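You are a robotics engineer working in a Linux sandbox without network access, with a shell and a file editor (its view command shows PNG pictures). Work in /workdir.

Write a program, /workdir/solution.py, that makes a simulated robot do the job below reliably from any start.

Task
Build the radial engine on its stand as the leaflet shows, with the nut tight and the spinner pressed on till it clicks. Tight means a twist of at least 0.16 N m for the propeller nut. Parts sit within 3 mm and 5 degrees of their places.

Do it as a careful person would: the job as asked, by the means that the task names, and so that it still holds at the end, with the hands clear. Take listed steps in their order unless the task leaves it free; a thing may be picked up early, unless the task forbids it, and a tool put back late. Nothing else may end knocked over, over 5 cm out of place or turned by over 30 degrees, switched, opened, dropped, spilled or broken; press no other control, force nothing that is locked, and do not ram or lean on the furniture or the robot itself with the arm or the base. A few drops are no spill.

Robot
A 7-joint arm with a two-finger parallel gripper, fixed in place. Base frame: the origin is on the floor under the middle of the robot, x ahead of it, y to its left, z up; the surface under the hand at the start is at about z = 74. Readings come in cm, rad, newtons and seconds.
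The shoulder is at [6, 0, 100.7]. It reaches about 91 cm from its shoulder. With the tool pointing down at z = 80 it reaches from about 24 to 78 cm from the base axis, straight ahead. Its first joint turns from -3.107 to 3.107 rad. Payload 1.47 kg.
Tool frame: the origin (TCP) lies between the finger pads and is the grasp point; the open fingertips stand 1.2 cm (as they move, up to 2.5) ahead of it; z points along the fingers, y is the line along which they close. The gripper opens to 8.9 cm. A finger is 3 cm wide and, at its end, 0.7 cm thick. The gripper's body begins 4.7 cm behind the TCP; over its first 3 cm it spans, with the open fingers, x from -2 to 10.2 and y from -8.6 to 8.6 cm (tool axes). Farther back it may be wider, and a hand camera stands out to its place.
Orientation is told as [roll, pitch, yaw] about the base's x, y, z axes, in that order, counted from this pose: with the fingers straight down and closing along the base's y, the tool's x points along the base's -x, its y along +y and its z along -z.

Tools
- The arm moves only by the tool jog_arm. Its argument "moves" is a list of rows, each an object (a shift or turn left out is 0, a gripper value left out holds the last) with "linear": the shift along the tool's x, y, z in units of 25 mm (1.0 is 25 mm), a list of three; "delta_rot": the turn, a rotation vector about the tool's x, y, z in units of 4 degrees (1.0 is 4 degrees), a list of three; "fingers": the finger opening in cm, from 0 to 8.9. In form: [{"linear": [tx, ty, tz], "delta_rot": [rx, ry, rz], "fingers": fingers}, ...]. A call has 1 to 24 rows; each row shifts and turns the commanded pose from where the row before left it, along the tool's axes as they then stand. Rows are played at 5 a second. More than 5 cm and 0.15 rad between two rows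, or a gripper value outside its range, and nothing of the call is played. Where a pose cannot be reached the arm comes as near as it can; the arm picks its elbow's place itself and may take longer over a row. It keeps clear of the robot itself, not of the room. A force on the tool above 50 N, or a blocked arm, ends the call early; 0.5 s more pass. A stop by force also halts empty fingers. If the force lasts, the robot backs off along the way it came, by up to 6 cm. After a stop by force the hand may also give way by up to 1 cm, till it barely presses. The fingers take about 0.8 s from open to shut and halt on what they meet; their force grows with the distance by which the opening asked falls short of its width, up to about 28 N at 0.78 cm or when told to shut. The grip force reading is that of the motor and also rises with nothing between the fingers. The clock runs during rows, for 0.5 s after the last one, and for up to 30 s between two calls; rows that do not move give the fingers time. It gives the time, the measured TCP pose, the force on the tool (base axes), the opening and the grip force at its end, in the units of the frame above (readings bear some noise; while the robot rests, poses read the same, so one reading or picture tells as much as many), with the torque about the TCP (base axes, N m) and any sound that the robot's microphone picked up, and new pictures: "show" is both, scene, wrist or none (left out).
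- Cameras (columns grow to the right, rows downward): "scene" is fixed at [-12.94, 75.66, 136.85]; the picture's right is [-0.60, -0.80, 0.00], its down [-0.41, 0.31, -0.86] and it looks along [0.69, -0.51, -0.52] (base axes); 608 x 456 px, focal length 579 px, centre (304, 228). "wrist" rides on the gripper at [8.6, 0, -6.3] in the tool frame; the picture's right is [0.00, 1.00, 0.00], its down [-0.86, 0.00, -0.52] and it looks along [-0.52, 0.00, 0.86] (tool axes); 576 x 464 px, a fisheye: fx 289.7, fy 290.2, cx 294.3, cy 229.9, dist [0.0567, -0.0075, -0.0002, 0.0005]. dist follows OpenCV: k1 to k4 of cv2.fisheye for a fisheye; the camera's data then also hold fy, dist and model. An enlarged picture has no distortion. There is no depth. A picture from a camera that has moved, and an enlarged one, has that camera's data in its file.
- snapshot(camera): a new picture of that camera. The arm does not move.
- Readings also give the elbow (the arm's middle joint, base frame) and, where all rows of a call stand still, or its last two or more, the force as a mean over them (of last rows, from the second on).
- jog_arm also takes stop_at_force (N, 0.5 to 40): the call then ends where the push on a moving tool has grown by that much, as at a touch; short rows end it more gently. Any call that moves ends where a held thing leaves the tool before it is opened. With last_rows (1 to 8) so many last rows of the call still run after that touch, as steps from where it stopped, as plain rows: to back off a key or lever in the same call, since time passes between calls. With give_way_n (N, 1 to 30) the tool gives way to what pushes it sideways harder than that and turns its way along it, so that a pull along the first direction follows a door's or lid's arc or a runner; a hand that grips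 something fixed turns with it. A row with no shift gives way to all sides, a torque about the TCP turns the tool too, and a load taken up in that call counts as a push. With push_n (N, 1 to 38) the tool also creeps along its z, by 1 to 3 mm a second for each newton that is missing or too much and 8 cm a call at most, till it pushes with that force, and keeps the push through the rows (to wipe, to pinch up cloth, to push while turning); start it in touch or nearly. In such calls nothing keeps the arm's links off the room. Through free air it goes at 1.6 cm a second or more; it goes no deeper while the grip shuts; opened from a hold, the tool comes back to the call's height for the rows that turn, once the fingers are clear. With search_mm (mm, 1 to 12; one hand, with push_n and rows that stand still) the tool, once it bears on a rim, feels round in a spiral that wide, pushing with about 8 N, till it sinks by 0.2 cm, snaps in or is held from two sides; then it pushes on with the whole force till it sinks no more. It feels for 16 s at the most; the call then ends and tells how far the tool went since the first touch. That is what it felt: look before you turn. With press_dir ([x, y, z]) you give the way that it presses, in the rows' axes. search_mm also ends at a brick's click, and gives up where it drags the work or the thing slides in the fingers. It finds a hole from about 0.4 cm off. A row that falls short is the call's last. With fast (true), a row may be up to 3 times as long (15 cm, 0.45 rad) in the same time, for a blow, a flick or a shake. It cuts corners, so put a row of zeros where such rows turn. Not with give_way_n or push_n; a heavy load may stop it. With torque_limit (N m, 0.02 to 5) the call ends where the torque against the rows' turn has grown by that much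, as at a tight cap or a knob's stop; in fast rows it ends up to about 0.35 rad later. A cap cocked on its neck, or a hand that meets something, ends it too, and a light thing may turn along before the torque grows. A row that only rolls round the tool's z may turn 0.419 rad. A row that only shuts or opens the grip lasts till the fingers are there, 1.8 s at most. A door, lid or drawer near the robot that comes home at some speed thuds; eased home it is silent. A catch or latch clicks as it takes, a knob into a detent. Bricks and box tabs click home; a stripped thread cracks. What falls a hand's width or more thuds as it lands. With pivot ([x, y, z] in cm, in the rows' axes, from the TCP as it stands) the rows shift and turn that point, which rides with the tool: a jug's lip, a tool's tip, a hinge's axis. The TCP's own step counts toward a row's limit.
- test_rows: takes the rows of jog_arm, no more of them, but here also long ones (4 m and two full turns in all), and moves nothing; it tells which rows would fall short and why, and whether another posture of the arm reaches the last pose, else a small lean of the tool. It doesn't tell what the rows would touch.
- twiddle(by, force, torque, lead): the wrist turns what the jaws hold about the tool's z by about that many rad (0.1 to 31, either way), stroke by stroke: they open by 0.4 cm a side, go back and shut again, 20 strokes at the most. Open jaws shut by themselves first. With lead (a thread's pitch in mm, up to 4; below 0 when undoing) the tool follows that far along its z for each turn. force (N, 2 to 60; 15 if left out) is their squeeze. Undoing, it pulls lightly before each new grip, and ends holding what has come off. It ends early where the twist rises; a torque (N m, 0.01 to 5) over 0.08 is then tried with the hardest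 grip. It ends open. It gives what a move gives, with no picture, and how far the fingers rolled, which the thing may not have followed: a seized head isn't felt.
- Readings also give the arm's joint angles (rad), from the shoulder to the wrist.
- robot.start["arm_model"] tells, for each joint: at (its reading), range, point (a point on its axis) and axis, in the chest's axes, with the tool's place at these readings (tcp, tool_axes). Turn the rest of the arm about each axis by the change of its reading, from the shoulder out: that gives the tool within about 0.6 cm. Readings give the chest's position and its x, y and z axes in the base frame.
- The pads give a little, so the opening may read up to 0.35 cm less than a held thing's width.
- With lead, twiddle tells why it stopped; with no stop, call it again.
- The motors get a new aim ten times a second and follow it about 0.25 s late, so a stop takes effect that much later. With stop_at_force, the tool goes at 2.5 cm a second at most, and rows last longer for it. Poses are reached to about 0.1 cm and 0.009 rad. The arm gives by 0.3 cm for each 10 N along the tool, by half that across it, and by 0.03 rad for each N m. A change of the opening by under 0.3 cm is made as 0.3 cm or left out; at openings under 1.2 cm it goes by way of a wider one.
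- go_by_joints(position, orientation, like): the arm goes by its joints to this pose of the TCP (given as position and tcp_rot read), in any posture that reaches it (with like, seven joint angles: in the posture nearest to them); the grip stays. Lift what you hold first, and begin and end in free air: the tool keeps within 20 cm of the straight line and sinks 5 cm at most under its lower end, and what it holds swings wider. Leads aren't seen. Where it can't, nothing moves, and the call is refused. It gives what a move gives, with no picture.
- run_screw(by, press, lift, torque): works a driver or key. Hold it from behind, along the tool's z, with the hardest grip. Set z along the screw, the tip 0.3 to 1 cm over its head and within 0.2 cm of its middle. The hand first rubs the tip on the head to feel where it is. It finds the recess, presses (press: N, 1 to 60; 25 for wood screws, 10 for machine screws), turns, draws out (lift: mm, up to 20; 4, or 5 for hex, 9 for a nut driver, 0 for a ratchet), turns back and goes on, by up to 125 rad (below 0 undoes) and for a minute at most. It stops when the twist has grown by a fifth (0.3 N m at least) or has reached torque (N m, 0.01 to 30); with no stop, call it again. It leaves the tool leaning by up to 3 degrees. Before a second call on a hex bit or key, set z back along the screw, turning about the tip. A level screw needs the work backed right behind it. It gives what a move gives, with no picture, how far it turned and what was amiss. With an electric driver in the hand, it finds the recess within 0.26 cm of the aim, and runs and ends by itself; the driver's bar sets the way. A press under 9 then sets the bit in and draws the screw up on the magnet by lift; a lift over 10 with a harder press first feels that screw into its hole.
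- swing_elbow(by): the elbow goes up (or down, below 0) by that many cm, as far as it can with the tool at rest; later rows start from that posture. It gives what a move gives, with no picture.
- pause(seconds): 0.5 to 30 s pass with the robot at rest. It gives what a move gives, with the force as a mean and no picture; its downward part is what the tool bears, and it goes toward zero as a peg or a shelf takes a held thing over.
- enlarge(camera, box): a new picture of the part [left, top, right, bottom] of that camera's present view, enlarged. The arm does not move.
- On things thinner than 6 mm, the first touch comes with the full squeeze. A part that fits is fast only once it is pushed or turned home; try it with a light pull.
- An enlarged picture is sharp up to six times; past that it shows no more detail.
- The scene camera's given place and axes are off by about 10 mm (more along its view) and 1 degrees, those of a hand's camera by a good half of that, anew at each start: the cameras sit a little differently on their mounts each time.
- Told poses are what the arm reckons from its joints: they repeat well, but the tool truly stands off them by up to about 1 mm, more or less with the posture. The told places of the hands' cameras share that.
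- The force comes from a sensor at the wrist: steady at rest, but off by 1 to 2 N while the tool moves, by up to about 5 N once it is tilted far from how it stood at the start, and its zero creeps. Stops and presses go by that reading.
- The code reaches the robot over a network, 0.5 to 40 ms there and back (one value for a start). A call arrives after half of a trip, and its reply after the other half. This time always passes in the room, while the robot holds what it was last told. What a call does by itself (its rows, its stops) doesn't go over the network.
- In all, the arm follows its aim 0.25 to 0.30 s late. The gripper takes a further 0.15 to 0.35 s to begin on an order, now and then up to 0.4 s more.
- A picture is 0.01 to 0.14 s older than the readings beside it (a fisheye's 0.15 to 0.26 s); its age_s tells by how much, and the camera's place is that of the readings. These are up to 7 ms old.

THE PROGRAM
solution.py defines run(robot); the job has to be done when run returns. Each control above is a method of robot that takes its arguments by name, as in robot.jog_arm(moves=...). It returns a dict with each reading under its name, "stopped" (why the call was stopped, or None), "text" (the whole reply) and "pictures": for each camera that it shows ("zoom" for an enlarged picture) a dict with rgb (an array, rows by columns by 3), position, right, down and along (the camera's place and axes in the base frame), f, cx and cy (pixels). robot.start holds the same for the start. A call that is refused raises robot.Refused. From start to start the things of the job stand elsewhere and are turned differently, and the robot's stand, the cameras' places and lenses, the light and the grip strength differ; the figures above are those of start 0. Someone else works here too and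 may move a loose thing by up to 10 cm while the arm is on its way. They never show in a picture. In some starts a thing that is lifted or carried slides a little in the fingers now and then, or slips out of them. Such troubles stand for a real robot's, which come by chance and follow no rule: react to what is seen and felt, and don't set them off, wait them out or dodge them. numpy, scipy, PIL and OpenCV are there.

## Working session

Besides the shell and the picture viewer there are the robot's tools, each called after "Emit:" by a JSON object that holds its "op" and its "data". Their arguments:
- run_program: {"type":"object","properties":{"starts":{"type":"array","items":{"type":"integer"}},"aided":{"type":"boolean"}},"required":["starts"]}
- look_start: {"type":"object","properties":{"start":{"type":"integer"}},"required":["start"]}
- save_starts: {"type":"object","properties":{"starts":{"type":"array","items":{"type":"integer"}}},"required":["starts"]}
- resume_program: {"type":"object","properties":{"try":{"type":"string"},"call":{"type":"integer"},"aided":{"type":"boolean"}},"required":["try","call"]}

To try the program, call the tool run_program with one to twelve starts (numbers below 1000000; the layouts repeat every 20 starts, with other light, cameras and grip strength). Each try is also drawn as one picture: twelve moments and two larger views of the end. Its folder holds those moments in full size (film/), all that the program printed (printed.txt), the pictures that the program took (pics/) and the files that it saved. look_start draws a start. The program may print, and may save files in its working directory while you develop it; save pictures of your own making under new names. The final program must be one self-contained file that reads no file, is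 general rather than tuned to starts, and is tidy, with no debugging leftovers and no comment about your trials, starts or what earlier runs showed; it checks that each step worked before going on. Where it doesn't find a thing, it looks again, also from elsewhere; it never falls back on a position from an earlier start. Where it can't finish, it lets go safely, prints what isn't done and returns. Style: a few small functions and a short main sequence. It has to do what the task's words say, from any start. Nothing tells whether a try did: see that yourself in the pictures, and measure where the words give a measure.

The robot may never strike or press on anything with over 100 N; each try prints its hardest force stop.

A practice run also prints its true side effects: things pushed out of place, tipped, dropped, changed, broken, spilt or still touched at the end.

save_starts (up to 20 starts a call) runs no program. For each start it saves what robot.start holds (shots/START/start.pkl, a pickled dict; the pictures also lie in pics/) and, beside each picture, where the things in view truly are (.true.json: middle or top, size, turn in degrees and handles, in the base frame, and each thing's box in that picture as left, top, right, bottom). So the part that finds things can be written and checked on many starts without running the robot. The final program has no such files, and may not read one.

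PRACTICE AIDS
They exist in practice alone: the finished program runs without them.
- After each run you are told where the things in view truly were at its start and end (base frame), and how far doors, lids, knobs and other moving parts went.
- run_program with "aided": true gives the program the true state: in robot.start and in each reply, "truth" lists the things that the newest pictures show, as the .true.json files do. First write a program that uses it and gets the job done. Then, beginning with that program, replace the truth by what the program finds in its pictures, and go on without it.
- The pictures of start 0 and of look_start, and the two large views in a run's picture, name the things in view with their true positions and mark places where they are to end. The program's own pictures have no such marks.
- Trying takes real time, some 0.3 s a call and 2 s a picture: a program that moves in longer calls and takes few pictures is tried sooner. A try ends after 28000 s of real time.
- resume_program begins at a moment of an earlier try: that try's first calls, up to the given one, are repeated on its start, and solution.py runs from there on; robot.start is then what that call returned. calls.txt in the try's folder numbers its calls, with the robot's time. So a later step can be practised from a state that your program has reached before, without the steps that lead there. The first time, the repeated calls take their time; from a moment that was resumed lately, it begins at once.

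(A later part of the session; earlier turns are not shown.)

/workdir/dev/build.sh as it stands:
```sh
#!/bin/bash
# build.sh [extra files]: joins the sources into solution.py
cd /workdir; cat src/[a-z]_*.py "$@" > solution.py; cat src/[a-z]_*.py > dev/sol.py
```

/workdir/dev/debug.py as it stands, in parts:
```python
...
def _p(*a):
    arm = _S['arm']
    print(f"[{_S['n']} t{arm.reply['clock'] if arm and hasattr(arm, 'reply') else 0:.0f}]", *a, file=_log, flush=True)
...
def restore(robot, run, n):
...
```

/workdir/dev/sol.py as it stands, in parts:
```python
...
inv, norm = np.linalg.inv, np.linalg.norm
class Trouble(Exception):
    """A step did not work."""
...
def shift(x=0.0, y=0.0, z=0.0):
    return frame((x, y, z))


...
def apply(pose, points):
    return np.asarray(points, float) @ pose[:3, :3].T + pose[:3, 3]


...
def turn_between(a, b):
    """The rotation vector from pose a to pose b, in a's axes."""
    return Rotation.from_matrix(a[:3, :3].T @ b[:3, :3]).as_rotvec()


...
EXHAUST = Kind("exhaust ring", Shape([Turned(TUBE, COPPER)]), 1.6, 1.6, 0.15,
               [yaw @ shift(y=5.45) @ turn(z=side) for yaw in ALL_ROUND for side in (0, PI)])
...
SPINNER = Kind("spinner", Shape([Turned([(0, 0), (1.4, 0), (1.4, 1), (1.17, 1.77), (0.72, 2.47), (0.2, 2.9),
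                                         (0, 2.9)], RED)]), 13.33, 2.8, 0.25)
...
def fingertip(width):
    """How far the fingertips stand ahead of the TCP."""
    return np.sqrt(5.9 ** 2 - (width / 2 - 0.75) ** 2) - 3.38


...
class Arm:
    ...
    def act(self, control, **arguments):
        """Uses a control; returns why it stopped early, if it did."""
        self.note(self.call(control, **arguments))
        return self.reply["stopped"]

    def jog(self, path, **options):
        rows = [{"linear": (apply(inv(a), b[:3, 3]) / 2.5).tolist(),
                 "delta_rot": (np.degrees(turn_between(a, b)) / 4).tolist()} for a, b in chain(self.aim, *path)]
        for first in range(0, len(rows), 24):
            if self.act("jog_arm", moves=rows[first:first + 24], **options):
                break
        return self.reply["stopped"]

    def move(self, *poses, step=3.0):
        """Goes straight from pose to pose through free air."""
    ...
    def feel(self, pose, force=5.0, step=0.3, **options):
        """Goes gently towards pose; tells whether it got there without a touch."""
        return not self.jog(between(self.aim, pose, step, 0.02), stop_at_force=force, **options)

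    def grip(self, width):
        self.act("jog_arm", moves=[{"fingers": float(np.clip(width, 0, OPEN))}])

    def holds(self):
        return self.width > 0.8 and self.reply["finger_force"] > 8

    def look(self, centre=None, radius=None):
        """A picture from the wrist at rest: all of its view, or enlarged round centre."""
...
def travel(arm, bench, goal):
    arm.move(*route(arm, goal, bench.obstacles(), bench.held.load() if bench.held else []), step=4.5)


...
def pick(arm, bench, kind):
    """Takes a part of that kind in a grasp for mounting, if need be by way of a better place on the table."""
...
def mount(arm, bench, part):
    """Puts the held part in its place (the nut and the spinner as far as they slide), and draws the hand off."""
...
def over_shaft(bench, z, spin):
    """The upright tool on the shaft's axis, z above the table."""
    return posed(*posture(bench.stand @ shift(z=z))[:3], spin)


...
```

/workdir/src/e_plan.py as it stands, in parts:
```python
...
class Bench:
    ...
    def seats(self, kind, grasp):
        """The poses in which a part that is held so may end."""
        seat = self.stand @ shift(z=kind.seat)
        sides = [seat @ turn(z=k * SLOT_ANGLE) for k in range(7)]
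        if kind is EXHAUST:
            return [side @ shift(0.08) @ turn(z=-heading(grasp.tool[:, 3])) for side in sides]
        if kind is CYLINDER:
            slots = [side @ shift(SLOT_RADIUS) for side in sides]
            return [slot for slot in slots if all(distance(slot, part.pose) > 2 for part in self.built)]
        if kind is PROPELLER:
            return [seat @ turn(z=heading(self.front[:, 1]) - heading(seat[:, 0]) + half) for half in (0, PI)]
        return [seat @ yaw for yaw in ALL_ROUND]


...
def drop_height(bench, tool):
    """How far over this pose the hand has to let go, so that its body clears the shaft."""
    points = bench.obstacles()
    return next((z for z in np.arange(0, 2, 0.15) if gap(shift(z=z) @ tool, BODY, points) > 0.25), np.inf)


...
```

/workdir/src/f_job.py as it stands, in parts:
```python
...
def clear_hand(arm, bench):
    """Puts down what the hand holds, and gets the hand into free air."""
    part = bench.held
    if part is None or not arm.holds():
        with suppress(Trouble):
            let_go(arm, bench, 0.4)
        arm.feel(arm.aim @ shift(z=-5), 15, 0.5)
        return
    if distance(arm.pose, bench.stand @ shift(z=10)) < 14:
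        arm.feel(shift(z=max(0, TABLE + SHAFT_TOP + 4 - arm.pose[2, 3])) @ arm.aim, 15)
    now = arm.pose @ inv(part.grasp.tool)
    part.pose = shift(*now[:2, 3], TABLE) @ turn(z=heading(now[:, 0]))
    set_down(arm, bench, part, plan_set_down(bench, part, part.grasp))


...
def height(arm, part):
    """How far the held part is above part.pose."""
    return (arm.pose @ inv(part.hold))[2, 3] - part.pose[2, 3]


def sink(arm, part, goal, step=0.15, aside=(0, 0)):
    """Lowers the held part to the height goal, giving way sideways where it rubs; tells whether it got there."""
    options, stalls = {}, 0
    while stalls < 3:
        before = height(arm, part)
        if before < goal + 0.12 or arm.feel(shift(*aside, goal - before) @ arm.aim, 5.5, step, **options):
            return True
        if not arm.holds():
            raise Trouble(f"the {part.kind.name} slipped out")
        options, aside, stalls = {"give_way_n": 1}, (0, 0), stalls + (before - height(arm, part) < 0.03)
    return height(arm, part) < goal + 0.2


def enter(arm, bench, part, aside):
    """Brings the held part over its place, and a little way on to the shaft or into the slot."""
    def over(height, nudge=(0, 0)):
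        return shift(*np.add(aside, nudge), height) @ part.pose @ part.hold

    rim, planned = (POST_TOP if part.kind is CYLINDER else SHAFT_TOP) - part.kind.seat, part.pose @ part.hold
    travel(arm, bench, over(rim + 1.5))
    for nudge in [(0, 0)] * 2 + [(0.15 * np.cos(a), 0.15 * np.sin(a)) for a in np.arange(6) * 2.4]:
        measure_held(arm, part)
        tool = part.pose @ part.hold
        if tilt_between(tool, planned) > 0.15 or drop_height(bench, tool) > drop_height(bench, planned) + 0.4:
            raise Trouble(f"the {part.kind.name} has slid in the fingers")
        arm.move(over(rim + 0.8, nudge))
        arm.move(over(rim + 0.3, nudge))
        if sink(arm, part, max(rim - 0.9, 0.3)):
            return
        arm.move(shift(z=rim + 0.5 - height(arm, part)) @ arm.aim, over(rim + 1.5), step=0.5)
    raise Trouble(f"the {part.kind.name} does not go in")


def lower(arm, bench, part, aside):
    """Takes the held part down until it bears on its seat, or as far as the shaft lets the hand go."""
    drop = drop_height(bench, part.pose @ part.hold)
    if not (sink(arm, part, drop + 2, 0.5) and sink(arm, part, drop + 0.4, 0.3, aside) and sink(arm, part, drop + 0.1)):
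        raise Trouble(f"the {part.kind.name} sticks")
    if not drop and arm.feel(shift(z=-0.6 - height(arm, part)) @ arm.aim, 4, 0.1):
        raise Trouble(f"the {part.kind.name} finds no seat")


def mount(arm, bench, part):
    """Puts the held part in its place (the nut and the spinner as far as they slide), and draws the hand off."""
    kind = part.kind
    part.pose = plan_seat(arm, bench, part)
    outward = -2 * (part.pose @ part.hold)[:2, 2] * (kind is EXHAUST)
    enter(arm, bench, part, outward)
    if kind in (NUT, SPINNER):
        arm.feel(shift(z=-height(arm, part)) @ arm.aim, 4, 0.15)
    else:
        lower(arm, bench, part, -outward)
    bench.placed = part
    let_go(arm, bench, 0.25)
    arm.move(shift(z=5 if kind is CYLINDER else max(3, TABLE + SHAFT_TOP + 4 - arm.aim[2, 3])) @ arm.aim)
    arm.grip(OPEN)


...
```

```bash
cd /workdir && cat > dev/sub.py <<'EOF'
def sub(path, old, new):
    path='/workdir/src/'+path if '/' not in path else path
    s=open(path).read(); assert s.count(old)==1,(path,old,s.count(old)); open(path,'w').write(s.replace(old,new))
def subfn(path, first, after, new):
    path='/workdir/src/'+path
    s=open(path).read(); a=s.index(first); b=s.index(after,a+1) if after else len(s); open(path,'w').write(s[:a]+new+s[b:])
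EOF
cd dev && python - <<'EOF'
from sub import *
J='f_job.py'
subfn(J,'def sink','def enter','''def sink(arm, part, goal, step=0.15, centre=False):
    """Lowers the held part to the height goal, giving way sideways where it rubs; tells whether it got there."""
    options, stalls = {}, 0
    while stalls < 3:
        before, aside = height(arm, part), (part.pose - arm.pose @ inv(part.hold))[:2, 3] * centre
        if before < goal + 0.12 or arm.feel(shift(*aside, goal - before) @ arm.aim, 5.5, step, **options):
            return True
        if not arm.holds():
            raise Trouble(f"the {part.kind.name} slipped out")
        options, centre, stalls = {"give_way_n": 1}, False, stalls + (before - height(arm, part) < 0.03)
    return height(arm, part) < goal + 0.2


''')
subfn(J,'def enter','    rim, planned','''def enter(arm, bench, part):
    """Brings the held part over its place, and a little way on to the shaft or into the slot."""
    def over(height, nudge=(0, 0)):
        return shift(*(nudge + outward), height) @ part.pose @ part.hold

    outward = -2 * (part.pose @ part.hold)[:2, 2] * (part.kind is EXHAUST)
''')
subfn(J,'def lower','    if not drop and','''def lower(arm, bench, part):
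    """Takes the held part down until it bears on its seat, or as far as the shaft lets the hand go."""
    drop = drop_height(bench, part.pose @ part.hold)
    for goal, step in ((2, 0.5), (0.6, 0.3), (0.2, 0.15)):
        if not sink(arm, part, drop + goal, step, centre=part.kind is EXHAUST and goal < 2):
            raise Trouble(f"the {part.kind.name} sticks")
''')
sub(J,'''    outward = -2 * (part.pose @ part.hold)[:2, 2] * (kind is EXHAUST)
    enter(arm, bench, part, outward)
''','''    enter(arm, bench, part)
''')
sub(J,'lower(arm, bench, part, -outward)','lower(arm, bench, part)')
sub(J,'''    part = bench.held
    if part is None or''','''    part = bench.held
    with suppress(Trouble):
        arm.act("swing_elbow", by=10)
    if part is None or''')
sub('e_plan.py','side @ shift(0.08) @ turn','side @ turn')
EOF
cd ..; bash dev/build.sh dev/debug.py; cat > dev/sum.sh <<'EOF'
#!/bin/bash
# sum.sh RUN: troubles of each start
for d in /workdir/runs/$1_*; do echo "== $(basename $d): $(grep -c '=====' $d/log.txt) built; $(tail -1 $d/printed.txt | cut -c1-100)"; grep -E "TROUBLE|  STOP|heard: [^s]" $d/log.txt | grep -v "twist at the wrist" | sed 's/ post \[.*//; s/; the commanded pose is now the measured one//' | cut -c1-150 | head -${2:-8}; done
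EOF
chmod +x dev/sum.sh
```

```text
(no output)
```

Emit:
{"op": "run_program", "data": {"starts": [35,37,39,30,31,32,33,34,36,38,40,41], "aided": true}}

```text
start 35: the program ran to its end; ended at 1041 s after 552 calls; force stops 0; side effects: none; picture: runs/027_start35/film.png
truly, at the start (base frame, cm): exhaust ring middle [56.3, 4.3, 74.7], turned -89.0 degrees; cam gear middle [50.9, 31.8, 75.7], turned -159.0 degrees; nose case middle [37.5, -2.5, 75.5], turned 92.0 degrees; ignition ring middle [39.9, -18.0, 74.5], turned -32.0 degrees; drive washer middle [51.0, -7.2, 74.5], turned -57.0 degrees; two-blade propeller middle [60.8, 44.6, 74.6], turned -88.0 degrees; pressure washer middle [67.8, -1.2, 74.4], turned 127.0 degrees; engine cylinder middle [66.9, 31.9, 75.2], turned 73.0 degrees; engine cylinder middle [67.5, 54.0, 75.2], turned 16.0 degrees; engine cylinder middle [57.8, 63.9, 75.2], turned 91.0 degrees; engine cylinder middle [43.9, 61.3, 75.2], turned 90.0 degrees; engine cylinder middle [37.9, 18.9, 75.2], turned 132.0 degrees; engine cylinder middle [41.8, 48.6, 75.2], turned 62.0 degrees; engine cylinder middle [42.3, 28.2, 75.2], turned 82.0 degrees; propeller nut middle [66.1, 16.2, 74.5], turned -155.0 degrees; spinner middle [38.1, 4.8, 75.4], turned 170.0 degrees
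truly, at the end (base frame, cm): exhaust ring middle [52.0, 20.1, 76.3], turned -53.0 degrees; nose case middle [52.0, 20.0, 81.5], turned 121.0 degrees; ignition ring middle [52.0, 20.0, 81.3], turned 13.0 degrees; drive washer middle [52.0, 20.0, 83.5], turned -28.0 degrees; two-blade propeller middle [52.0, 20.0, 84.6], turned -90.0 degrees; pressure washer middle [52.0, 20.0, 85.7], turned 67.0 degrees; engine cylinder middle [57.8, 20.0, 78.7], turned 0.0 degrees; engine cylinder middle [50.7, 14.4, 78.7], turned -103.0 degrees; engine cylinder middle [46.8, 17.5, 78.7], turned -154.0 degrees; engine cylinder middle [46.8, 22.6, 78.7], turned 154.0 degrees; engine cylinder middle [50.7, 25.7, 78.7], turned 103.0 degrees; engine cylinder middle [55.6, 15.5, 78.7], turned -51.0 degrees; engine cylinder middle [55.6, 24.5, 78.7], turned 51.0 degrees; propeller nut middle [52.0, 20.0, 86.7], turned -140.0 degrees; spinner middle [52.0, 20.0, 88.8], turned -175.0 degrees; crankcase stand middle [52.0, 20.0, 81.1], turned -90.0 degrees
The engine is built.

start 37: the program ran to its end; ended at 1314 s after 687 calls; force stops 0; side effects: none; picture: runs/027_start37/film.png
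truly, at the start (base frame, cm): exhaust ring middle [48.9, 31.2, 74.7], turned -31.0 degrees; cam gear middle [39.6, 24.1, 75.7], turned -167.0 degrees; nose case middle [41.1, 14.1, 75.5], turned 57.0 degrees; ignition ring middle [66.1, 22.8, 74.5], turned 165.0 degrees; drive washer middle [31.3, 23.4, 74.5], turned -152.0 degrees; two-blade propeller middle [22.9, 65.4, 74.6], turned -49.0 degrees; pressure washer middle [51.1, 10.3, 74.4], turned 65.0 degrees; engine cylinder middle [4.8, 72.1, 75.2], turned 125.0 degrees; engine cylinder middle [13.2, 42.3, 75.2], turned -72.0 degrees; engine cylinder middle [18.4, 51.9, 75.2], turned -59.0 degrees; engine cylinder middle [-4.3, 72.0, 75.2], turned -83.0 degrees; engine cylinder middle [23.7, 55.8, 75.2], turned -51.0 degrees; engine cylinder middle [26.8, 79.8, 75.2], turned 176.0 degrees; engine cylinder middle [4.3, 57.6, 75.2], turned 126.0 degrees; propeller nut middle [56.4, 18.8, 74.5], turned 100.0 degrees; spinner middle [45.1, 47.0, 75.4], turned 37.0 degrees
truly, at the end (base frame, cm): exhaust ring middle [29.7, 43.9, 76.3], turned 20.0 degrees; nose case middle [29.7, 43.8, 81.5], turned 102.0 degrees; ignition ring middle [29.7, 43.8, 81.3], turned -142.0 degrees; drive washer middle [29.7, 43.9, 83.5], turned -136.0 degrees; two-blade propeller middle [29.7, 43.8, 84.6], turned -45.0 degrees; pressure washer middle [29.7, 43.8, 85.7], turned 122.0 degrees; engine cylinder middle [24.2, 41.9, 78.7], turned -161.0 degrees; engine cylinder middle [33.8, 47.9, 78.7], turned 45.0 degrees; engine cylinder middle [32.8, 39.0, 78.7], turned -58.0 degrees; engine cylinder middle [27.8, 38.4, 78.7], turned -109.0 degrees; engine cylinder middle [35.4, 43.2, 78.7], turned -6.0 degrees; engine cylinder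 middle [24.8, 46.9, 78.7], turned 148.0 degrees; engine cylinder middle [29.0, 49.6, 78.7], turned 97.0 degrees; propeller nut middle [29.7, 43.8, 86.7], turned 148.0 degrees; spinner middle [29.7, 43.8, 88.8], turned 51.0 degrees; crankcase stand middle [29.7, 43.8, 81.1], turned -45.0 degrees
Trouble: the cylinder was missed
Trouble: the cylinder has slid in the fingers
The engine is built.

start 39: the program ran to its end; ended at 1142 s after 580 calls; force stops 0; side effects: none; picture: runs/027_start39/film.png
truly, at the start (base frame, cm): exhaust ring middle [73.5, 32.2, 74.7], turned 36.0 degrees; cam gear middle [14.3, 54.3, 75.7], turned 55.0 degrees; nose case middle [63.4, 7.8, 75.5], turned 132.0 degrees; ignition ring middle [31.4, 23.9, 74.5], turned 14.0 degrees; drive washer middle [57.2, 29.2, 74.5], turned -130.0 degrees; two-blade propeller middle [19.0, 78.4, 74.6], turned -45.0 degrees; pressure washer middle [56.1, 10.4, 74.4], turned 130.0 degrees; engine cylinder middle [31.5, 64.5, 75.2], turned -53.0 degrees; engine cylinder middle [9.8, 61.9, 75.2], turned 173.0 degrees; engine cylinder middle [12.4, 70.2, 75.2], turned 90.0 degrees; engine cylinder middle [24.7, 56.4, 75.2], turned -143.0 degrees; engine cylinder middle [41.1, 57.4, 75.2], turned -78.0 degrees; engine cylinder middle [39.2, 33.4, 75.2], turned -105.0 degrees; engine cylinder middle [7.1, 79.1, 75.2], turned -123.0 degrees; propeller nut middle [46.5, 20.7, 74.5], turned 141.0 degrees; spinner middle [57.6, 40.9, 75.4], turned -8.0 degrees
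truly, at the end (base frame, cm): exhaust ring middle [33.3, 47.3, 76.3], turned 78.0 degrees; nose case middle [33.3, 47.4, 81.5], turned 179.0 degrees; ignition ring middle [33.3, 47.4, 81.3], turned 30.0 degrees; drive washer middle [33.3, 47.4, 83.5], turned -99.0 degrees; two-blade propeller middle [33.3, 47.4, 84.6], turned -45.0 degrees; pressure washer middle [33.2, 47.4, 85.7], turned 176.0 degrees; engine cylinder middle [37.3, 51.5, 78.7], turned 45.0 degrees; engine cylinder middle [32.6, 53.1, 78.7], turned 96.0 degrees; engine cylinder middle [27.8, 45.5, 78.7], turned -161.0 degrees; engine cylinder middle [28.3, 50.4, 78.7], turned 148.0 degrees; engine cylinder middle [36.3, 42.5, 78.7], turned -58.0 degrees; engine cylinder middle [39.0, 46.8, 78.7], turned -6.0 degrees; engine cylinder middle [31.4, 41.9, 78.7], turned -109.0 degrees; propeller nut middle [33.2, 47.4, 86.7], turned 171.0 degrees; spinner middle [33.2, 47.4, 88.8], turned 7.0 degrees; crankcase stand middle [33.2, 47.4, 81.1], turned -45.0 degrees
Trouble: stopped in row 6: the held thing left the tool; the commanded pose is now the measured one
The engine is built.

start 30: the program ran to its end; ended at 1844 s after 915 calls; force stops 0; side effects: none; picture: runs/027_start30/film.png
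truly, at the start (base frame, cm): exhaust ring middle [61.9, 41.3, 74.7], turned -30.0 degrees; cam gear middle [68.7, 26.7, 75.7], turned 105.0 degrees; nose case middle [78.0, 34.8, 75.5], turned 92.0 degrees; ignition ring middle [73.7, 17.0, 74.5], turned 104.0 degrees; drive washer middle [51.8, 20.7, 74.5], turned -119.0 degrees; two-blade propeller middle [38.5, 70.8, 74.6], turned 139.0 degrees; pressure washer middle [64.6, 15.9, 74.4], turned -104.0 degrees; engine cylinder middle [7.9, 69.8, 75.2], turned 137.0 degrees; engine cylinder middle [33.4, 57.7, 75.2], turned -177.0 degrees; engine cylinder middle [24.2, 72.5, 75.2], turned 96.0 degrees; engine cylinder middle [16.1, 59.8, 75.2], turned -94.0 degrees; engine cylinder middle [46.7, 30.6, 75.2], turned -103.0 degrees; engine cylinder middle [38.9, 39.4, 75.2], turned 157.0 degrees; engine cylinder middle [32.1, 66.8, 75.2], turned 25.0 degrees; propeller nut middle [47.0, 40.1, 74.5], turned 148.0 degrees; spinner middle [56.9, 30.0, 75.4], turned 48.0 degrees
truly, at the end (base frame, cm): exhaust ring middle [43.9, 51.0, 76.3], turned -2.0 degrees; nose case middle [43.9, 50.9, 81.5], turned 123.0 degrees; ignition ring middle [43.9, 51.0, 81.3], turned 149.0 degrees; drive washer middle [43.9, 50.9, 83.5], turned -88.0 degrees; two-blade propeller middle [43.8, 50.9, 84.6], turned 135.0 degrees; pressure washer middle [43.8, 51.0, 85.7], turned -59.0 degrees; engine cylinder middle [47.9, 55.0, 78.7], turned 45.0 degrees; engine cylinder middle [39.0, 54.0, 78.7], turned 148.0 degrees; engine cylinder middle [38.4, 49.0, 78.7], turned -161.0 degrees; engine cylinder middle [42.0, 45.4, 78.7], turned -109.0 degrees; engine cylinder middle [46.9, 46.0, 78.7], turned -58.0 degrees; engine cylinder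 middle [43.2, 56.7, 78.7], turned 96.0 degrees; engine cylinder middle [49.6, 50.3, 78.7], turned -6.0 degrees; propeller nut middle [43.8, 50.9, 86.7], turned 164.0 degrees; spinner middle [43.8, 50.9, 88.8], turned 62.0 degrees; crankcase stand middle [43.8, 50.9, 81.1], turned -45.0 degrees
Trouble: the cam gear was missed
Trouble: no cam gear where it was expected
Trouble: the cylinder sticks
Trouble: the hand cannot get at the place of the cylinder
Trouble: the hand cannot get at the place of the cylinder
Trouble: the arm fell short
Trouble: the spinner does not click
The engine is built.

start 31: the program ran to its end; ended at 1147 s after 576 calls; force stops 1, the hardest at 50 N; side effects: none; picture: runs/027_start31/film.png
truly, at the start (base frame, cm): exhaust ring middle [66.6, 8.3, 74.7], turned -92.0 degrees; cam gear middle [45.0, 34.0, 75.7], turned -138.0 degrees; nose case middle [48.7, 2.1, 75.5], turned 6.0 degrees; ignition ring middle [65.7, -16.7, 74.5], turned -72.0 degrees; drive washer middle [41.4, 15.8, 74.5], turned -117.0 degrees; two-blade propeller middle [64.8, 49.2, 74.6], turned -97.0 degrees; pressure washer middle [57.2, 1.3, 74.4], turned -12.0 degrees; engine cylinder middle [40.4, 48.4, 75.2], turned 88.0 degrees; engine cylinder middle [51.4, 51.5, 75.2], turned 24.0 degrees; engine cylinder middle [53.0, 61.1, 75.2], turned 24.0 degrees; engine cylinder middle [42.0, 23.8, 75.2], turned -105.0 degrees; engine cylinder middle [72.2, 41.2, 75.2], turned -72.0 degrees; engine cylinder middle [44.9, 40.2, 75.2], turned 158.0 degrees; engine cylinder middle [54.7, 36.4, 75.2], turned -22.0 degrees; propeller nut middle [48.3, 15.0, 74.5], turned -178.0 degrees; spinner middle [57.9, -19.3, 75.4], turned 58.0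 degrees
truly, at the end (base frame, cm): exhaust ring middle [57.0, 25.0, 76.3], turned -66.0 degrees; nose case middle [57.0, 25.0, 81.5], turned 34.0 degrees; ignition ring middle [57.0, 25.0, 81.3], turned -17.0 degrees; drive washer middle [57.0, 25.0, 83.5], turned -118.0 degrees; two-blade propeller middle [57.0, 25.0, 84.6], turned -90.0 degrees; pressure washer middle [57.1, 25.0, 85.7], turned 18.0 degrees; engine cylinder middle [51.8, 27.6, 78.7], turned 154.0 degrees; engine cylinder middle [60.6, 29.5, 78.7], turned 51.0 degrees; engine cylinder middle [51.8, 22.5, 78.7], turned -154.0 degrees; engine cylinder middle [55.7, 19.4, 78.7], turned -103.0 degrees; engine cylinder middle [62.8, 25.0, 78.7], turned 0.0 degrees; engine cylinder middle [55.7, 30.7, 78.7], turned 103.0 degrees; engine cylinder middle [60.6, 20.5, 78.7], turned -51.0 degrees; propeller nut middle [57.0, 25.0, 86.7], turned 91.0 degrees; spinner middle [57.0, 25.0, 88.8], turned 120.0 degrees; crankcase stand middle [57.0, 25.0, 81.1], turned -90.0 degrees
Trouble: the spinner does not click
The engine is built.

start 32: the program ran to its end; ended at 1336 s after 663 calls; force stops 0; side effects: none; picture: runs/027_start32/film.png
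truly, at the start (base frame, cm): exhaust ring middle [58.5, -2.2, 74.7], turned -26.0 degrees; cam gear middle [39.9, 9.7, 75.7], turned 161.0 degrees; nose case middle [51.8, -27.0, 75.5], turned -105.0 degrees; ignition ring middle [41.4, -14.8, 74.5], turned 142.0 degrees; drive washer middle [65.4, 11.2, 74.5], turned 114.0 degrees; two-blade propeller middle [66.7, 38.8, 74.6], turned -96.0 degrees; pressure washer middle [62.0, -19.4, 74.4], turned -121.0 degrees; engine cylinder middle [44.3, 2.1, 75.2], turned 149.0 degrees; engine cylinder middle [58.0, 58.0, 75.2], turned 110.0 degrees; engine cylinder middle [43.7, 38.5, 75.2], turned -156.0 degrees; engine cylinder middle [36.4, 48.0, 75.2], turned 57.0 degrees; engine cylinder middle [43.1, 25.6, 75.2], turned 173.0 degrees; engine cylinder middle [52.4, 37.3, 75.2], turned -83.0 degrees; engine cylinder middle [44.2, 53.6, 75.2], turned -74.0 degrees; propeller nut middle [58.0, -34.9, 74.5], turned 154.0 degrees; spinner middle [37.5, -0.2, 75.4], turned 15.0 degrees
truly, at the end (base frame, cm): exhaust ring middle [52.1, 15.0, 76.3], turned 0.0 degrees; nose case middle [52.0, 15.0, 81.5], turned -45.0 degrees; ignition ring middle [52.0, 15.0, 81.3], turned -166.0 degrees; drive washer middle [52.0, 15.0, 83.5], turned 128.0 degrees; two-blade propeller middle [52.0, 15.0, 84.6], turned -90.0 degrees; pressure washer middle [52.0, 15.0, 85.7], turned -91.0 degrees; engine cylinder middle [46.8, 17.5, 78.7], turned 154.0 degrees; engine cylinder middle [46.8, 12.5, 78.7], turned -154.0 degrees; engine cylinder middle [55.6, 19.5, 78.7], turned 51.0 degrees; engine cylinder middle [57.8, 15.0, 78.7], turned 0.0 degrees; engine cylinder middle [50.7, 20.7, 78.7], turned 103.0 degrees; engine cylinder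 middle [55.6, 10.5, 78.7], turned -51.0 degrees; engine cylinder middle [50.7, 9.4, 78.7], turned -103.0 degrees; propeller nut middle [52.0, 15.0, 86.7], turned -162.0 degrees; spinner middle [52.0, 15.0, 88.8], turned 31.0 degrees; crankcase stand middle [52.0, 15.0, 81.1], turned -90.0 degrees
Trouble: stopped in row 7: the held thing left the tool; the commanded pose is now the measured one
Trouble: stopped in row 7: the held thing left the tool; the commanded pose is now the measured one
Trouble: the nose case was missed
The engine is built.

start 33: the program ran to its end; ended at 994 s after 510 calls; force stops 0; side effects: none; picture: runs/027_start33/film.png
truly, at the start (base frame, cm): exhaust ring middle [60.6, -2.3, 74.7], turned -84.0 degrees; cam gear middle [49.8, -20.8, 75.7], turned 178.0 degrees; nose case middle [45.3, -8.3, 75.5], turned 77.0 degrees; ignition ring middle [42.6, -18.4, 74.5], turned 69.0 degrees; drive washer middle [65.5, -22.9, 74.5], turned -149.0 degrees; two-blade propeller middle [57.7, 45.6, 74.6], turned -83.0 degrees; pressure washer middle [37.2, 3.9, 74.4], turned 131.0 degrees; engine cylinder middle [41.7, 25.2, 75.2], turned 77.0 degrees; engine cylinder middle [40.6, 56.7, 75.2], turned -76.0 degrees; engine cylinder middle [37.9, 44.4, 75.2], turned -101.0 degrees; engine cylinder middle [76.1, 41.7, 75.2], turned -13.0 degrees; engine cylinder middle [63.2, 20.7, 75.2], turned 157.0 degrees; engine cylinder middle [45.7, 45.3, 75.2], turned 127.0 degrees; engine cylinder middle [50.6, 53.8, 75.2], turned 94.0 degrees; propeller nut middle [44.7, -28.1, 74.5], turned -103.0 degrees; spinner middle [56.0, -15.1, 75.4], turned -111.0 degrees
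truly, at the end (base frame, cm): exhaust ring middle [51.9, 15.1, 76.3], turned -58.0 degrees; nose case middle [52.0, 15.0, 81.5], turned 108.0 degrees; ignition ring middle [52.0, 15.0, 81.3], turned 116.0 degrees; drive washer middle [52.0, 15.0, 83.5], turned -104.0 degrees; two-blade propeller middle [52.0, 15.1, 84.6], turned -90.0 degrees; pressure washer middle [52.0, 15.0, 85.7], turned 146.0 degrees; engine cylinder middle [55.6, 19.6, 78.7], turned 51.0 degrees; engine cylinder middle [46.8, 12.5, 78.7], turned -154.0 degrees; engine cylinder middle [55.6, 10.5, 78.7], turned -51.0 degrees; engine cylinder middle [50.7, 9.4, 78.7], turned -103.0 degrees; engine cylinder middle [50.7, 20.7, 78.7], turned 103.0 degrees; engine cylinder middle [57.8, 15.0, 78.7], turned 0.0 degrees; engine cylinder middle [46.8, 17.5, 78.7], turned 154.0 degrees; propeller nut middle [52.0, 15.0, 86.7], turned -43.0 degrees; spinner middle [52.0, 15.0, 88.8], turned -79.0 degrees; crankcase stand middle [52.0, 15.0, 81.1], turned -90.0 degrees
The engine is built.

start 34: the program ran to its end; ended at 1146 s after 575 calls; force stops 0; side effects: none; picture: runs/027_start34/film.png
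truly, at the start (base frame, cm): exhaust ring middle [72.3, -10.8, 74.7], turned -167.0 degrees; cam gear middle [73.2, 12.4, 75.7], turned 44.0 degrees; nose case middle [49.6, 11.1, 75.5], turned 5.0 degrees; ignition ring middle [64.5, -25.2, 74.5], turned 128.0 degrees; drive washer middle [54.1, -20.9, 74.5], turned -111.0 degrees; two-blade propeller middle [68.0, 43.0, 74.6], turned 89.0 degrees; pressure washer middle [51.8, -6.5, 74.4], turned 123.0 degrees; engine cylinder middle [71.4, 24.2, 75.2], turned 122.0 degrees; engine cylinder middle [51.8, 40.7, 75.2], turned 115.0 degrees; engine cylinder middle [49.9, 56.8, 75.2], turned -91.0 degrees; engine cylinder middle [52.7, 23.1, 75.2], turned -63.0 degrees; engine cylinder middle [46.0, 20.9, 75.2], turned -87.0 degrees; engine cylinder middle [77.2, 26.0, 75.2], turned 89.0 degrees; engine cylinder middle [61.0, 24.6, 75.2], turned 86.0 degrees; propeller nut middle [58.6, -36.0, 74.5], turned -128.0 degrees; spinner middle [52.0, -11.6, 75.4], turned 1.0 degrees
truly, at the end (base frame, cm): exhaust ring middle [62.0, 10.0, 76.3], turned -141.0 degrees; nose case middle [62.0, 10.0, 81.5], turned 53.0 degrees; ignition ring middle [62.0, 10.0, 81.3], turned 157.0 degrees; drive washer middle [62.0, 10.0, 83.5], turned -82.0 degrees; two-blade propeller middle [62.0, 10.0, 84.6], turned 90.0 degrees; pressure washer middle [62.0, 10.0, 85.7], turned 137.0 degrees; engine cylinder middle [60.7, 15.6, 78.7], turned 103.0 degrees; engine cylinder middle [56.8, 12.5, 78.7], turned 154.0 degrees; engine cylinder middle [56.8, 7.5, 78.7], turned -154.0 degrees; engine cylinder middle [65.6, 5.5, 78.7], turned -51.0 degrees; engine cylinder middle [60.7, 4.4, 78.7], turned -103.0 degrees; engine cylinder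 middle [67.8, 10.0, 78.7], turned 0.0 degrees; engine cylinder middle [65.6, 14.5, 78.7], turned 52.0 degrees; propeller nut middle [62.0, 10.0, 86.7], turned -83.0 degrees; spinner middle [62.0, 10.0, 88.8], turned 30.0 degrees; crankcase stand middle [62.0, 10.0, 81.1], turned -90.0 degrees
Trouble: no nose case where it was expected
The engine is built.

start 36: the program ran to its end; ended at 1037 s after 526 calls; force stops 0; side effects: none; picture: runs/027_start36/film.png
truly, at the start (base frame, cm): exhaust ring middle [60.1, 19.8, 74.7], turned -45.0 degrees; cam gear middle [47.5, 13.8, 75.7], turned -153.0 degrees; nose case middle [70.4, 12.1, 75.5], turned 139.0 degrees; ignition ring middle [62.8, 1.5, 74.5], turned 166.0 degrees; drive washer middle [50.4, 7.0, 74.5], turned -132.0 degrees; two-blade propeller middle [33.2, 53.7, 74.6], turned -45.0 degrees; pressure washer middle [57.6, 7.5, 74.4], turned -155.0 degrees; engine cylinder middle [20.2, 34.5, 75.2], turned 15.0 degrees; engine cylinder middle [14.7, 50.7, 75.2], turned -49.0 degrees; engine cylinder middle [24.1, 52.5, 75.2], turned -8.0 degrees; engine cylinder middle [33.4, 37.8, 75.2], turned 78.0 degrees; engine cylinder middle [40.3, 16.5, 75.2], turned 55.0 degrees; engine cylinder middle [31.0, 67.5, 75.2], turned 9.0 degrees; engine cylinder middle [30.2, 24.6, 75.2], turned 167.0 degrees; propeller nut middle [70.1, 26.1, 74.5], turned 149.0 degrees; spinner middle [70.7, -1.4, 75.4], turned -55.0 degrees
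truly, at the end (base frame, cm): exhaust ring middle [43.8, 29.7, 76.3], turned -40.0 degrees; nose case middle [43.8, 29.7, 81.5], turned 168.0 degrees; ignition ring middle [43.8, 29.7, 81.3], turned -163.0 degrees; drive washer middle [43.8, 29.7, 83.5], turned -102.0 degrees; two-blade propeller middle [43.8, 29.7, 84.6], turned -46.0 degrees; pressure washer middle [43.8, 29.7, 85.7], turned -126.0 degrees; engine cylinder middle [49.6, 29.0, 78.7], turned -6.0 degrees; engine cylinder middle [41.9, 24.2, 78.7], turned -109.0 degrees; engine cylinder middle [46.9, 24.8, 78.7], turned -58.0 degrees; engine cylinder middle [47.9, 33.8, 78.7], turned 45.0 degrees; engine cylinder middle [43.2, 35.4, 78.7], turned 96.0 degrees; engine cylinder middle [38.4, 27.8, 78.7], turned -161.0 degrees; engine cylinder middle [38.9, 32.7, 78.7], turned 148.0 degrees; propeller nut middle [43.8, 29.7, 86.7], turned 164.0 degrees; spinner middle [43.8, 29.7, 88.8], turned -10.0 degrees; crankcase stand middle [43.8, 29.7, 81.1], turned -45.0 degrees
Trouble: the fingers met something on the way to the exhaust ring
The engine is built.

start 38: the program ran to its end; ended at 964 s after 486 calls; force stops 0; side effects: none; picture: runs/027_start38/film.png
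truly, at the start (base frame, cm): exhaust ring middle [49.9, -1.2, 74.7], turned -80.0 degrees; cam gear middle [59.3, 9.9, 75.7], turned -21.0 degrees; nose case middle [35.7, -6.9, 75.5], turned -60.0 degrees; ignition ring middle [60.0, -14.4, 74.5], turned 6.0 degrees; drive washer middle [42.0, -21.1, 74.5], turned -160.0 degrees; two-blade propeller middle [60.3, 32.7, 74.6], turned -97.0 degrees; pressure washer middle [68.3, -15.1, 74.4], turned -172.0 degrees; engine cylinder middle [34.2, 17.8, 75.2], turned -24.0 degrees; engine cylinder middle [37.0, 40.0, 75.2], turned -59.0 degrees; engine cylinder middle [44.2, 49.9, 75.2], turned -69.0 degrees; engine cylinder middle [37.9, 57.5, 75.2], turned -114.0 degrees; engine cylinder middle [30.4, 44.8, 75.2], turned -89.0 degrees; engine cylinder middle [45.8, 31.8, 75.2], turned -65.0 degrees; engine cylinder middle [50.5, 42.9, 75.2], turned 100.0 degrees; propeller nut middle [56.1, -30.0, 74.5], turned 163.0 degrees; spinner middle [50.8, -16.4, 75.4], turned -157.0 degrees
truly, at the end (base frame, cm): exhaust ring middle [47.0, 15.0, 76.3], turned -52.0 degrees; nose case middle [47.0, 15.0, 81.5], turned -30.0 degrees; ignition ring middle [47.0, 15.1, 81.3], turned 38.0 degrees; drive washer middle [47.0, 15.1, 83.5], turned -114.0 degrees; two-blade propeller middle [47.0, 15.1, 84.6], turned -90.0 degrees; pressure washer middle [47.0, 15.0, 85.7], turned -127.0 degrees; engine cylinder middle [50.6, 19.6, 78.7], turned 51.0 degrees; engine cylinder middle [45.7, 9.4, 78.7], turned -103.0 degrees; engine cylinder middle [41.8, 12.5, 78.7], turned -154.0 degrees; engine cylinder middle [41.8, 17.6, 78.7], turned 154.0 degrees; engine cylinder middle [52.8, 15.0, 78.7], turned 0.0 degrees; engine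 cylinder middle [50.6, 10.5, 78.7], turned -51.0 degrees; engine cylinder middle [45.7, 20.6, 78.7], turned 103.0 degrees; propeller nut middle [47.0, 15.0, 86.7], turned -144.0 degrees; spinner middle [47.0, 15.0, 88.8], turned -113.0 degrees; leaflet middle [76.8, 10.1, 87.3], turned -90.0 degrees
The engine is built.

start 40: the program ran to its end; ended at 997 s after 500 calls; force stops 0; side effects: none; picture: runs/027_start40/film.png
truly, at the start (base frame, cm): exhaust ring middle [55.4, 3.5, 74.7], turned -147.0 degrees; cam gear middle [39.0, -16.2, 75.7], turned -39.0 degrees; nose case middle [40.3, -3.1, 75.5], turned 31.0 degrees; ignition ring middle [65.3, -12.5, 74.5], turned -83.0 degrees; drive washer middle [57.9, -17.6, 74.5], turned 101.0 degrees; two-blade propeller middle [54.7, 44.9, 74.6], turned -74.0 degrees; pressure washer middle [53.4, -19.2, 74.4], turned -92.0 degrees; engine cylinder middle [40.9, 7.2, 75.2], turned 14.0 degrees; engine cylinder middle [64.9, 22.6, 75.2], turned -51.0 degrees; engine cylinder middle [42.8, 31.7, 75.2], turned -49.0 degrees; engine cylinder middle [39.2, 44.2, 75.2], turned -80.0 degrees; engine cylinder middle [64.0, 31.5, 75.2], turned -120.0 degrees; engine cylinder middle [54.8, 62.3, 75.2], turned 178.0 degrees; engine cylinder middle [62.8, 46.5, 75.2], turned 94.0 degrees; propeller nut middle [46.6, -14.4, 74.5], turned -58.0 degrees; spinner middle [40.5, 21.8, 75.4], turned -78.0 degrees
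truly, at the end (base frame, cm): exhaust ring middle [52.0, 20.1, 76.3], turned -110.0 degrees; nose case middle [52.0, 20.0, 81.5], turned 60.0 degrees; ignition ring middle [51.9, 20.0, 81.3], turned -52.0 degrees; drive washer middle [52.0, 20.0, 83.5], turned 146.0 degrees; two-blade propeller middle [52.0, 20.0, 84.6], turned -90.0 degrees; pressure washer middle [52.0, 20.1, 85.7], turned -45.0 degrees; engine cylinder middle [55.6, 24.6, 78.7], turned 51.0 degrees; engine cylinder middle [55.6, 15.5, 78.7], turned -51.0 degrees; engine cylinder middle [57.8, 20.0, 78.7], turned 0.0 degrees; engine cylinder middle [50.7, 25.7, 78.7], turned 103.0 degrees; engine cylinder middle [50.7, 14.4, 78.7], turned -103.0 degrees; engine cylinder middle [46.8, 17.5, 78.7], turned -154.0 degrees; engine cylinder middle [46.8, 22.5, 78.7], turned 154.0 degrees; propeller nut middle [52.0, 20.0, 86.7], turned -13.0 degrees; spinner middle [52.0, 20.0, 88.8], turned -138.0 degrees; crankcase stand middle [52.0, 20.0, 81.1], turned -90.0 degrees
The engine is built.

start 41: the program ran to its end; ended at 1107 s after 567 calls; force stops 0; side effects: none; picture: runs/027_start41/film.png
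truly, at the start (base frame, cm): exhaust ring middle [23.6, -49.2, 74.7], turned -74.0 degrees; cam gear middle [39.7, -23.7, 75.7], turned 79.0 degrees; nose case middle [8.1, -45.2, 75.5], turned -133.0 degrees; ignition ring middle [14.8, -25.6, 74.5], turned 63.0 degrees; drive washer middle [12.4, -36.1, 74.5], turned -33.0 degrees; two-blade propeller middle [52.4, -21.2, 74.6], turned -134.0 degrees; pressure washer middle [-1.2, -47.4, 74.4], turned -27.0 degrees; engine cylinder middle [26.3, -18.8, 75.2], turned 40.0 degrees; engine cylinder middle [48.6, -13.7, 75.2], turned 31.0 degrees; engine cylinder middle [37.8, -15.2, 75.2], turned -21.0 degrees; engine cylinder middle [45.6, -3.3, 75.2], turned 15.0 degrees; engine cylinder middle [34.5, -7.6, 75.2], turned 14.0 degrees; engine cylinder middle [69.2, -25.8, 75.2], turned 176.0 degrees; engine cylinder middle [60.4, -3.7, 75.2], turned -148.0 degrees; propeller nut middle [29.2, -66.0, 74.5], turned 60.0 degrees; spinner middle [17.2, -66.5, 75.4], turned -101.0 degrees
truly, at the end (base frame, cm): exhaust ring middle [29.7, -29.7, 76.3], turned -44.0 degrees; nose case middle [29.7, -29.7, 81.5], turned -103.0 degrees; ignition ring middle [29.8, -29.7, 81.3], turned 81.0 degrees; drive washer middle [29.7, -29.7, 83.5], turned -3.0 degrees; two-blade propeller middle [29.7, -29.7, 84.6], turned -135.0 degrees; pressure washer middle [29.7, -29.7, 85.7], turned 17.0 degrees; engine cylinder middle [35.4, -29.0, 78.7], turned 6.0 degrees; engine cylinder middle [32.8, -24.8, 78.7], turned 58.0 degrees; engine cylinder middle [33.8, -33.8, 78.7], turned -45.0 degrees; engine cylinder middle [24.8, -32.8, 78.7], turned -148.0 degrees; engine cylinder middle [29.1, -35.5, 78.7], turned -96.0 degrees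; engine cylinder middle [27.8, -24.2, 78.7], turned 109.0 degrees; engine cylinder middle [24.3, -27.8, 78.7], turned 161.0 degrees; propeller nut middle [29.7, -29.7, 86.7], turned 70.0 degrees; spinner middle [29.7, -29.7, 88.8], turned -71.0 degrees; leaflet middle [55.7, -49.8, 87.3], turned -134.0 degrees
Trouble: no cylinder within reach
The engine is built.
```

```bash
cd /workdir; dev/sum.sh 027; for s in 30 31; do awk '/CHECKPOINT spinner/{f=1} f' runs/027_start$s/log.txt | grep -v "fit stand\|calibrate" | cut -c1-230 | head -28; done
```

```text
== 027_start30: 16 built; The engine is built.
[67 t130] take TROUBLE the cam gear was missed
[108 t214] install TROUBLE no cam gear where it was expected
[309 t536] lower TROUBLE the cylinder sticks
[471 t827] install TROUBLE the hand cannot get at the place of the cylinder
[521 t946] install TROUBLE the hand cannot get at the place of the cylinder
[583 t1082] install TROUBLE the arm fell short
[868 t1727] click_on TROUBLE the spinner does not click
== 027_start31: 16 built; The engine is built.
[514 t996]   STOP jog_arm stopped in row 21: the force on the tool passed its limit at 50 N (the readings are from after the stop) [57.25, 24.68, 92.7
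[526 t1022] click_on TROUBLE the spinner does not click
== 027_start32: 16 built; The engine is built.
[46 t100]   STOP jog_arm stopped in row 7: the held thing left the tool [64.26, -2.25, 81.07] F [-0.3, 0.2, -0.3]
[46 t102] install TROUBLE stopped in row 7: the held thing left the tool
[356 t620]   STOP jog_arm stopped in row 7: the held thing left the tool [51.71, -27.04, 81.77] F [-0.4, 0.7, 0.1]
[356 t622] install TROUBLE stopped in row 7: the held thing left the tool
[406 t737] take TROUBLE the nose case was missed
== 027_start33: 16 built; The engine is built.
== 027_start34: 16 built; The engine is built.
[325 t548] install TROUBLE no nose case where it was expected
== 027_start35: 16 built; The engine is built.
== 027_start36: 16 built; The engine is built.
[44 t95] take TROUBLE the fingers met something on the way to the exhaust ring
== 027_start37: 16 built; The engine is built.
[211 t353] take TROUBLE the cylinder was missed
[285 t514] enter TROUBLE the cylinder has slid in the fingers
== 027_start38: 16 built; The engine is built.
== 027_start39: 16 built; The engine is built.
[319 t538]   STOP jog_arm stopped in row 6: the held thing left the tool [63.51, 7.85, 81.72] F [-0.3, -0.4, -0.9]
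[319 t540] install TROUBLE stopped in row 6: the held thing left the tool
== 027_start40: 16 built; The engine is built.
== 027_start41: 16 built; The engine is built.
[268 t435] install TROUBLE no cylinder within reach
[830 t1663] CHECKPOINT spinner
[834 t1670]   fit spinner q=0.89 d=[ 0.01  0.18 -0.  ] r(deg)=[-0. -0.  0.] err [-0.03  0.1   0.05] yaw 0.0 truetilt 0
[839 t1677] take (0.0s) spinner post [ 0.54 59.12 76.67  0.01 -0.    0.  ] w 2.81 q [ 0.41  0.67  0.14  1.71 -0.13  0.77  0.1 ] F [0.1, -0.5, 0.0]
[839 t1677] plan_lift (0.0s) aside 0.0 3
[843 t1684]   fit spinner q=0.91 d=[-0.02 -0.05 -0.07] r(deg)=[ 0.17 -0.29 -0.01] err [-0.04  0.05  0.06] yaw 0.0 truetilt 0
[846 t1688] sink (0.0s) True goal 0.30 h 0.26
[846 t1688] enter (0.6s) post [ 0.93 63.48 90.18  0.14 -0.    0.01] w 2.81 q [ 0.73  0.64  0.28  1.36 -0.18  1.16  0.24] F [0.1, -0.5, -0.2]
[868 t1727] click_on TROUBLE the spinner does not click post [ 0.93 63.5  96.64 -0.    0.    0.01] w 8.88 q [ 0.72  0.6   0.31  1.23 -0.18  1.32  0.09] F [0.2, -0.5, -0.1]
[869 t1727]   TEXT swing_elbow out of reach, approached as far as the arm can: row 1
[872 t1733] clear_hand (0.0s) post [  0.93  63.43 104.56  -0.01   0.     0.01] w 8.88 q [ 0.76  0.64  0.31  0.94 -0.18  1.57  0.07] F [-0.1, -0.7, -0.5]
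[873 t1736] withdraw (0.0s) post [  0.93  54.03 108.02   1.58   0.    -0.  ] w 8.88 q [ 0.82  0.22  0.13  1.45 -0.03  1.47  1.59] F [0.3, -0.7, -0.1]
[905 t1793]   TRUTH 
[905 t1793] find_parts (0.8s) 
[905 t1793] take_stock (61.8s) 
[905 t1793] CHECKPOINT spinner
[910 t1835]   TEXT jog_arm heard: snap
[912 t1839] click_on (0.1s) 
[914 t1840]   fit spinner q=0.93 d=[0.03 0.02 0.18] r(deg)=[-0.03  0.09 -0.  ] err [-0.    0.1   0.12] yaw 0.0 truetilt 0
[914 t1840] install (0.3s) =====spinner
[915 t1844] withdraw (0.0s) post [  0.93  54.03 108.03   1.57  -0.     0.  ] w 8.88 q [ 0.81  0.23  0.14  1.44 -0.04  1.48  1.6 ] F [0.0, -0.7, 0.1]
[487 t951] CHECKPOINT spinner
[492 t961]   fit spinner q=0.86 d=[-0.14  0.1  -0.  ] r(deg)=[-0. -0.  0.] err [-0.02 -0.03  0.05] yaw 0.0 truetilt 0
[497 t969] take (0.0s) spinner post [-0.36 55.43 76.69 -0.36  0.   -0.  ] w 2.79 q [-0.28  0.56 -0.08  1.89  0.07  0.7  -0.4 ] F [0.1, 0.4, 0.2]
[497 t969] plan_lift (0.0s) aside 0.0 3
[502 t979]   fit spinner q=0.90 d=[-0.15  0.01 -0.01] r(deg)=[0.09 0.35 0.  ] err [-0.13 -0.09  0.05] yaw 0.0 truetilt 0
[505 t984] sink (0.0s) True goal 0.30 h 0.35
[505 t984] enter (0.6s) post [ 0.46 56.87 90.4  -0.33  0.   -0.01] w 2.67 q [ 0.26  0.4   0.24  1.71 -0.11  1.06 -0.26] F [0.1, 0.4, 0.1]
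[506 t985]     feel False left [ 0.01 -0.02  0.14] F [-0.1, 0.3, 1.0] M [-0.04, 0.04, -0.01]
[514 t996]   STOP jog_arm stopped in row 21: the force on the tool passed its limit at 50 N (the readings are from after the stop); the commanded pose is now the measured one [57.25, 24.68, 92.72] F [0.0, -0.1, 1.5]
[514 t1000]     feel False left [ 0.15 -0.02  1.3 ] F [0.0, -0.1, 1.5] M [0.03, 0.05, 0.0]
[526 t1022] click_on TROUBLE the spinner does not click post [ 0.45 56.97 96.75 -0.   -0.    0.01] w 8.87 q [ 0.29  0.34  0.2   1.62 -0.07  1.19  0.04] F [0.0, 0.5, 0.2]
[527 t1022]   TEXT swing_elbow out of reach, approached as far as the arm can: row 1
[530 t1028] clear_hand (0.0s) post [  0.45  56.93 104.71  -0.01  -0.     0.01] w 8.87 q [ 0.29  0.32  0.2   1.41 -0.07  1.41  0.04] F [0.1, 0.4, 0.0]
[531 t1032] withdraw (0.0s) post [  0.45  53.95 108.02   1.58   0.    -0.  ] w 8.87 q [ 0.41  0.22  0.05  1.45 -0.01  1.48  1.58] F [0.1, 0.4, 0.1]
[566 t1094]   TRUTH 
[566 t1094] find_parts (0.8s) 
[566 t1094] take_stock (92.9s) 
[566 t1094] CHECKPOINT spinner
[571 t1137]   TEXT jog_arm heard: snap
[573 t1141] click_on (0.1s) 
[575 t1143]   fit spinner q=0.84 d=[-0.01 -0.02  0.07] r(deg)=[ 0.39 -0.57  0.  ] err [-0.06  0.01  0.05] yaw 0.0 truetilt 0
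[575 t1143] install (0.3s) =====spinner
[576 t1147] withdraw (0.0s) post [  0.45  54.06 107.97   1.57   0.     0.  ] w 8.87 q [ 0.36  0.23  0.11  1.44 -0.03  1.48  1.59] F [0.3, 0.6, 0.0]
```

```bash
cd /workdir && cat > dev/x5.py <<'EOF'
def run(robot):
    arm, bench = restore(robot, '027_start30', 830)
    mount(arm, bench, pick(arm, bench, SPINNER))
    tool = over_shaft(bench, SPINNER.seat + SPINNER.shape.box.high[2] + fingertip(0), 0) @ shift(y=0.35)
    arm.grip(0)
    travel(arm, bench, shift(z=2) @ tool)
    arm.move(shift(z=0.6) @ tool)
    tip = apply(bench.stand, (0, 0, 16.2))
    arm.look(tip, 3)
    def show(): _p(inv(tool)[:3, :3] @ (arm.pose - tool)[:3, 3], turn_between(tool, arm.pose), 'F', arm.reply['force'], 'M', arm.reply['moment'], 'w', arm.width, arm.clicked)
    for k in range(14):
        arm.jog([arm.aim @ shift(z=0.15)]); show()
        if k in (4, 9): arm.look(tip, 3)
        if arm.clicked or norm(arm.reply['force']) > 32: break
    arm.look(tip, 3)
EOF
bash dev/build.sh dev/debug.py dev/x5.py
```

```text
(no output)
```

Emit:
{"op": "resume_program", "data": {"try": "runs/027_start30", "call": 830, "aided": true}}

```text
start 30: the program ran to its end; ended at 1714 s after 43 calls; force stops 0; side effects: rad spinner is still touched; picture: runs/028_start30/film.png
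truly, at the start (base frame, cm): exhaust ring middle [61.9, 41.3, 74.7], turned -30.0 degrees; cam gear middle [68.7, 26.7, 75.7], turned 105.0 degrees; nose case middle [78.0, 34.8, 75.5], turned 92.0 degrees; ignition ring middle [73.7, 17.0, 74.5], turned 104.0 degrees; drive washer middle [51.8, 20.7, 74.5], turned -119.0 degrees; two-blade propeller middle [38.5, 70.8, 74.6], turned 139.0 degrees; pressure washer middle [64.6, 15.9, 74.4], turned -104.0 degrees; engine cylinder middle [7.9, 69.8, 75.2], turned 137.0 degrees; engine cylinder middle [33.4, 57.7, 75.2], turned -177.0 degrees; engine cylinder middle [24.2, 72.5, 75.2], turned 96.0 degrees; engine cylinder middle [16.1, 59.8, 75.2], turned -94.0 degrees; engine cylinder middle [46.7, 30.6, 75.2], turned -103.0 degrees; engine cylinder middle [38.9, 39.4, 75.2], turned 157.0 degrees; engine cylinder middle [32.1, 66.8, 75.2], turned 25.0 degrees; propeller nut middle [47.0, 40.1, 74.5], turned 148.0 degrees; spinner middle [56.9, 30.0, 75.4], turned 48.0 degrees
truly, at the end (base frame, cm): exhaust ring middle [43.9, 51.0, 76.3], turned -2.0 degrees; nose case middle [43.9, 50.9, 81.5], turned 123.0 degrees; ignition ring middle [43.9, 51.0, 81.3], turned 149.0 degrees; drive washer middle [43.9, 50.9, 83.5], turned -88.0 degrees; two-blade propeller middle [43.8, 50.9, 84.6], turned 135.0 degrees; pressure washer middle [43.8, 50.9, 85.7], turned -59.0 degrees; engine cylinder middle [47.9, 55.0, 78.7], turned 45.0 degrees; engine cylinder middle [39.0, 54.0, 78.7], turned 148.0 degrees; engine cylinder middle [38.4, 49.0, 78.7], turned -161.0 degrees; engine cylinder middle [42.0, 45.4, 78.7], turned -109.0 degrees; engine cylinder middle [46.9, 46.0, 78.7], turned -58.0 degrees; engine cylinder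 middle [43.2, 56.7, 78.7], turned 96.0 degrees; engine cylinder middle [49.6, 50.3, 78.7], turned -6.0 degrees; propeller nut middle [43.8, 50.9, 86.7], turned 164.0 degrees; spinner middle [43.9, 51.0, 88.8], turned 77.0 degrees; crankcase stand middle [43.8, 50.9, 81.1], turned -45.0 degrees
```

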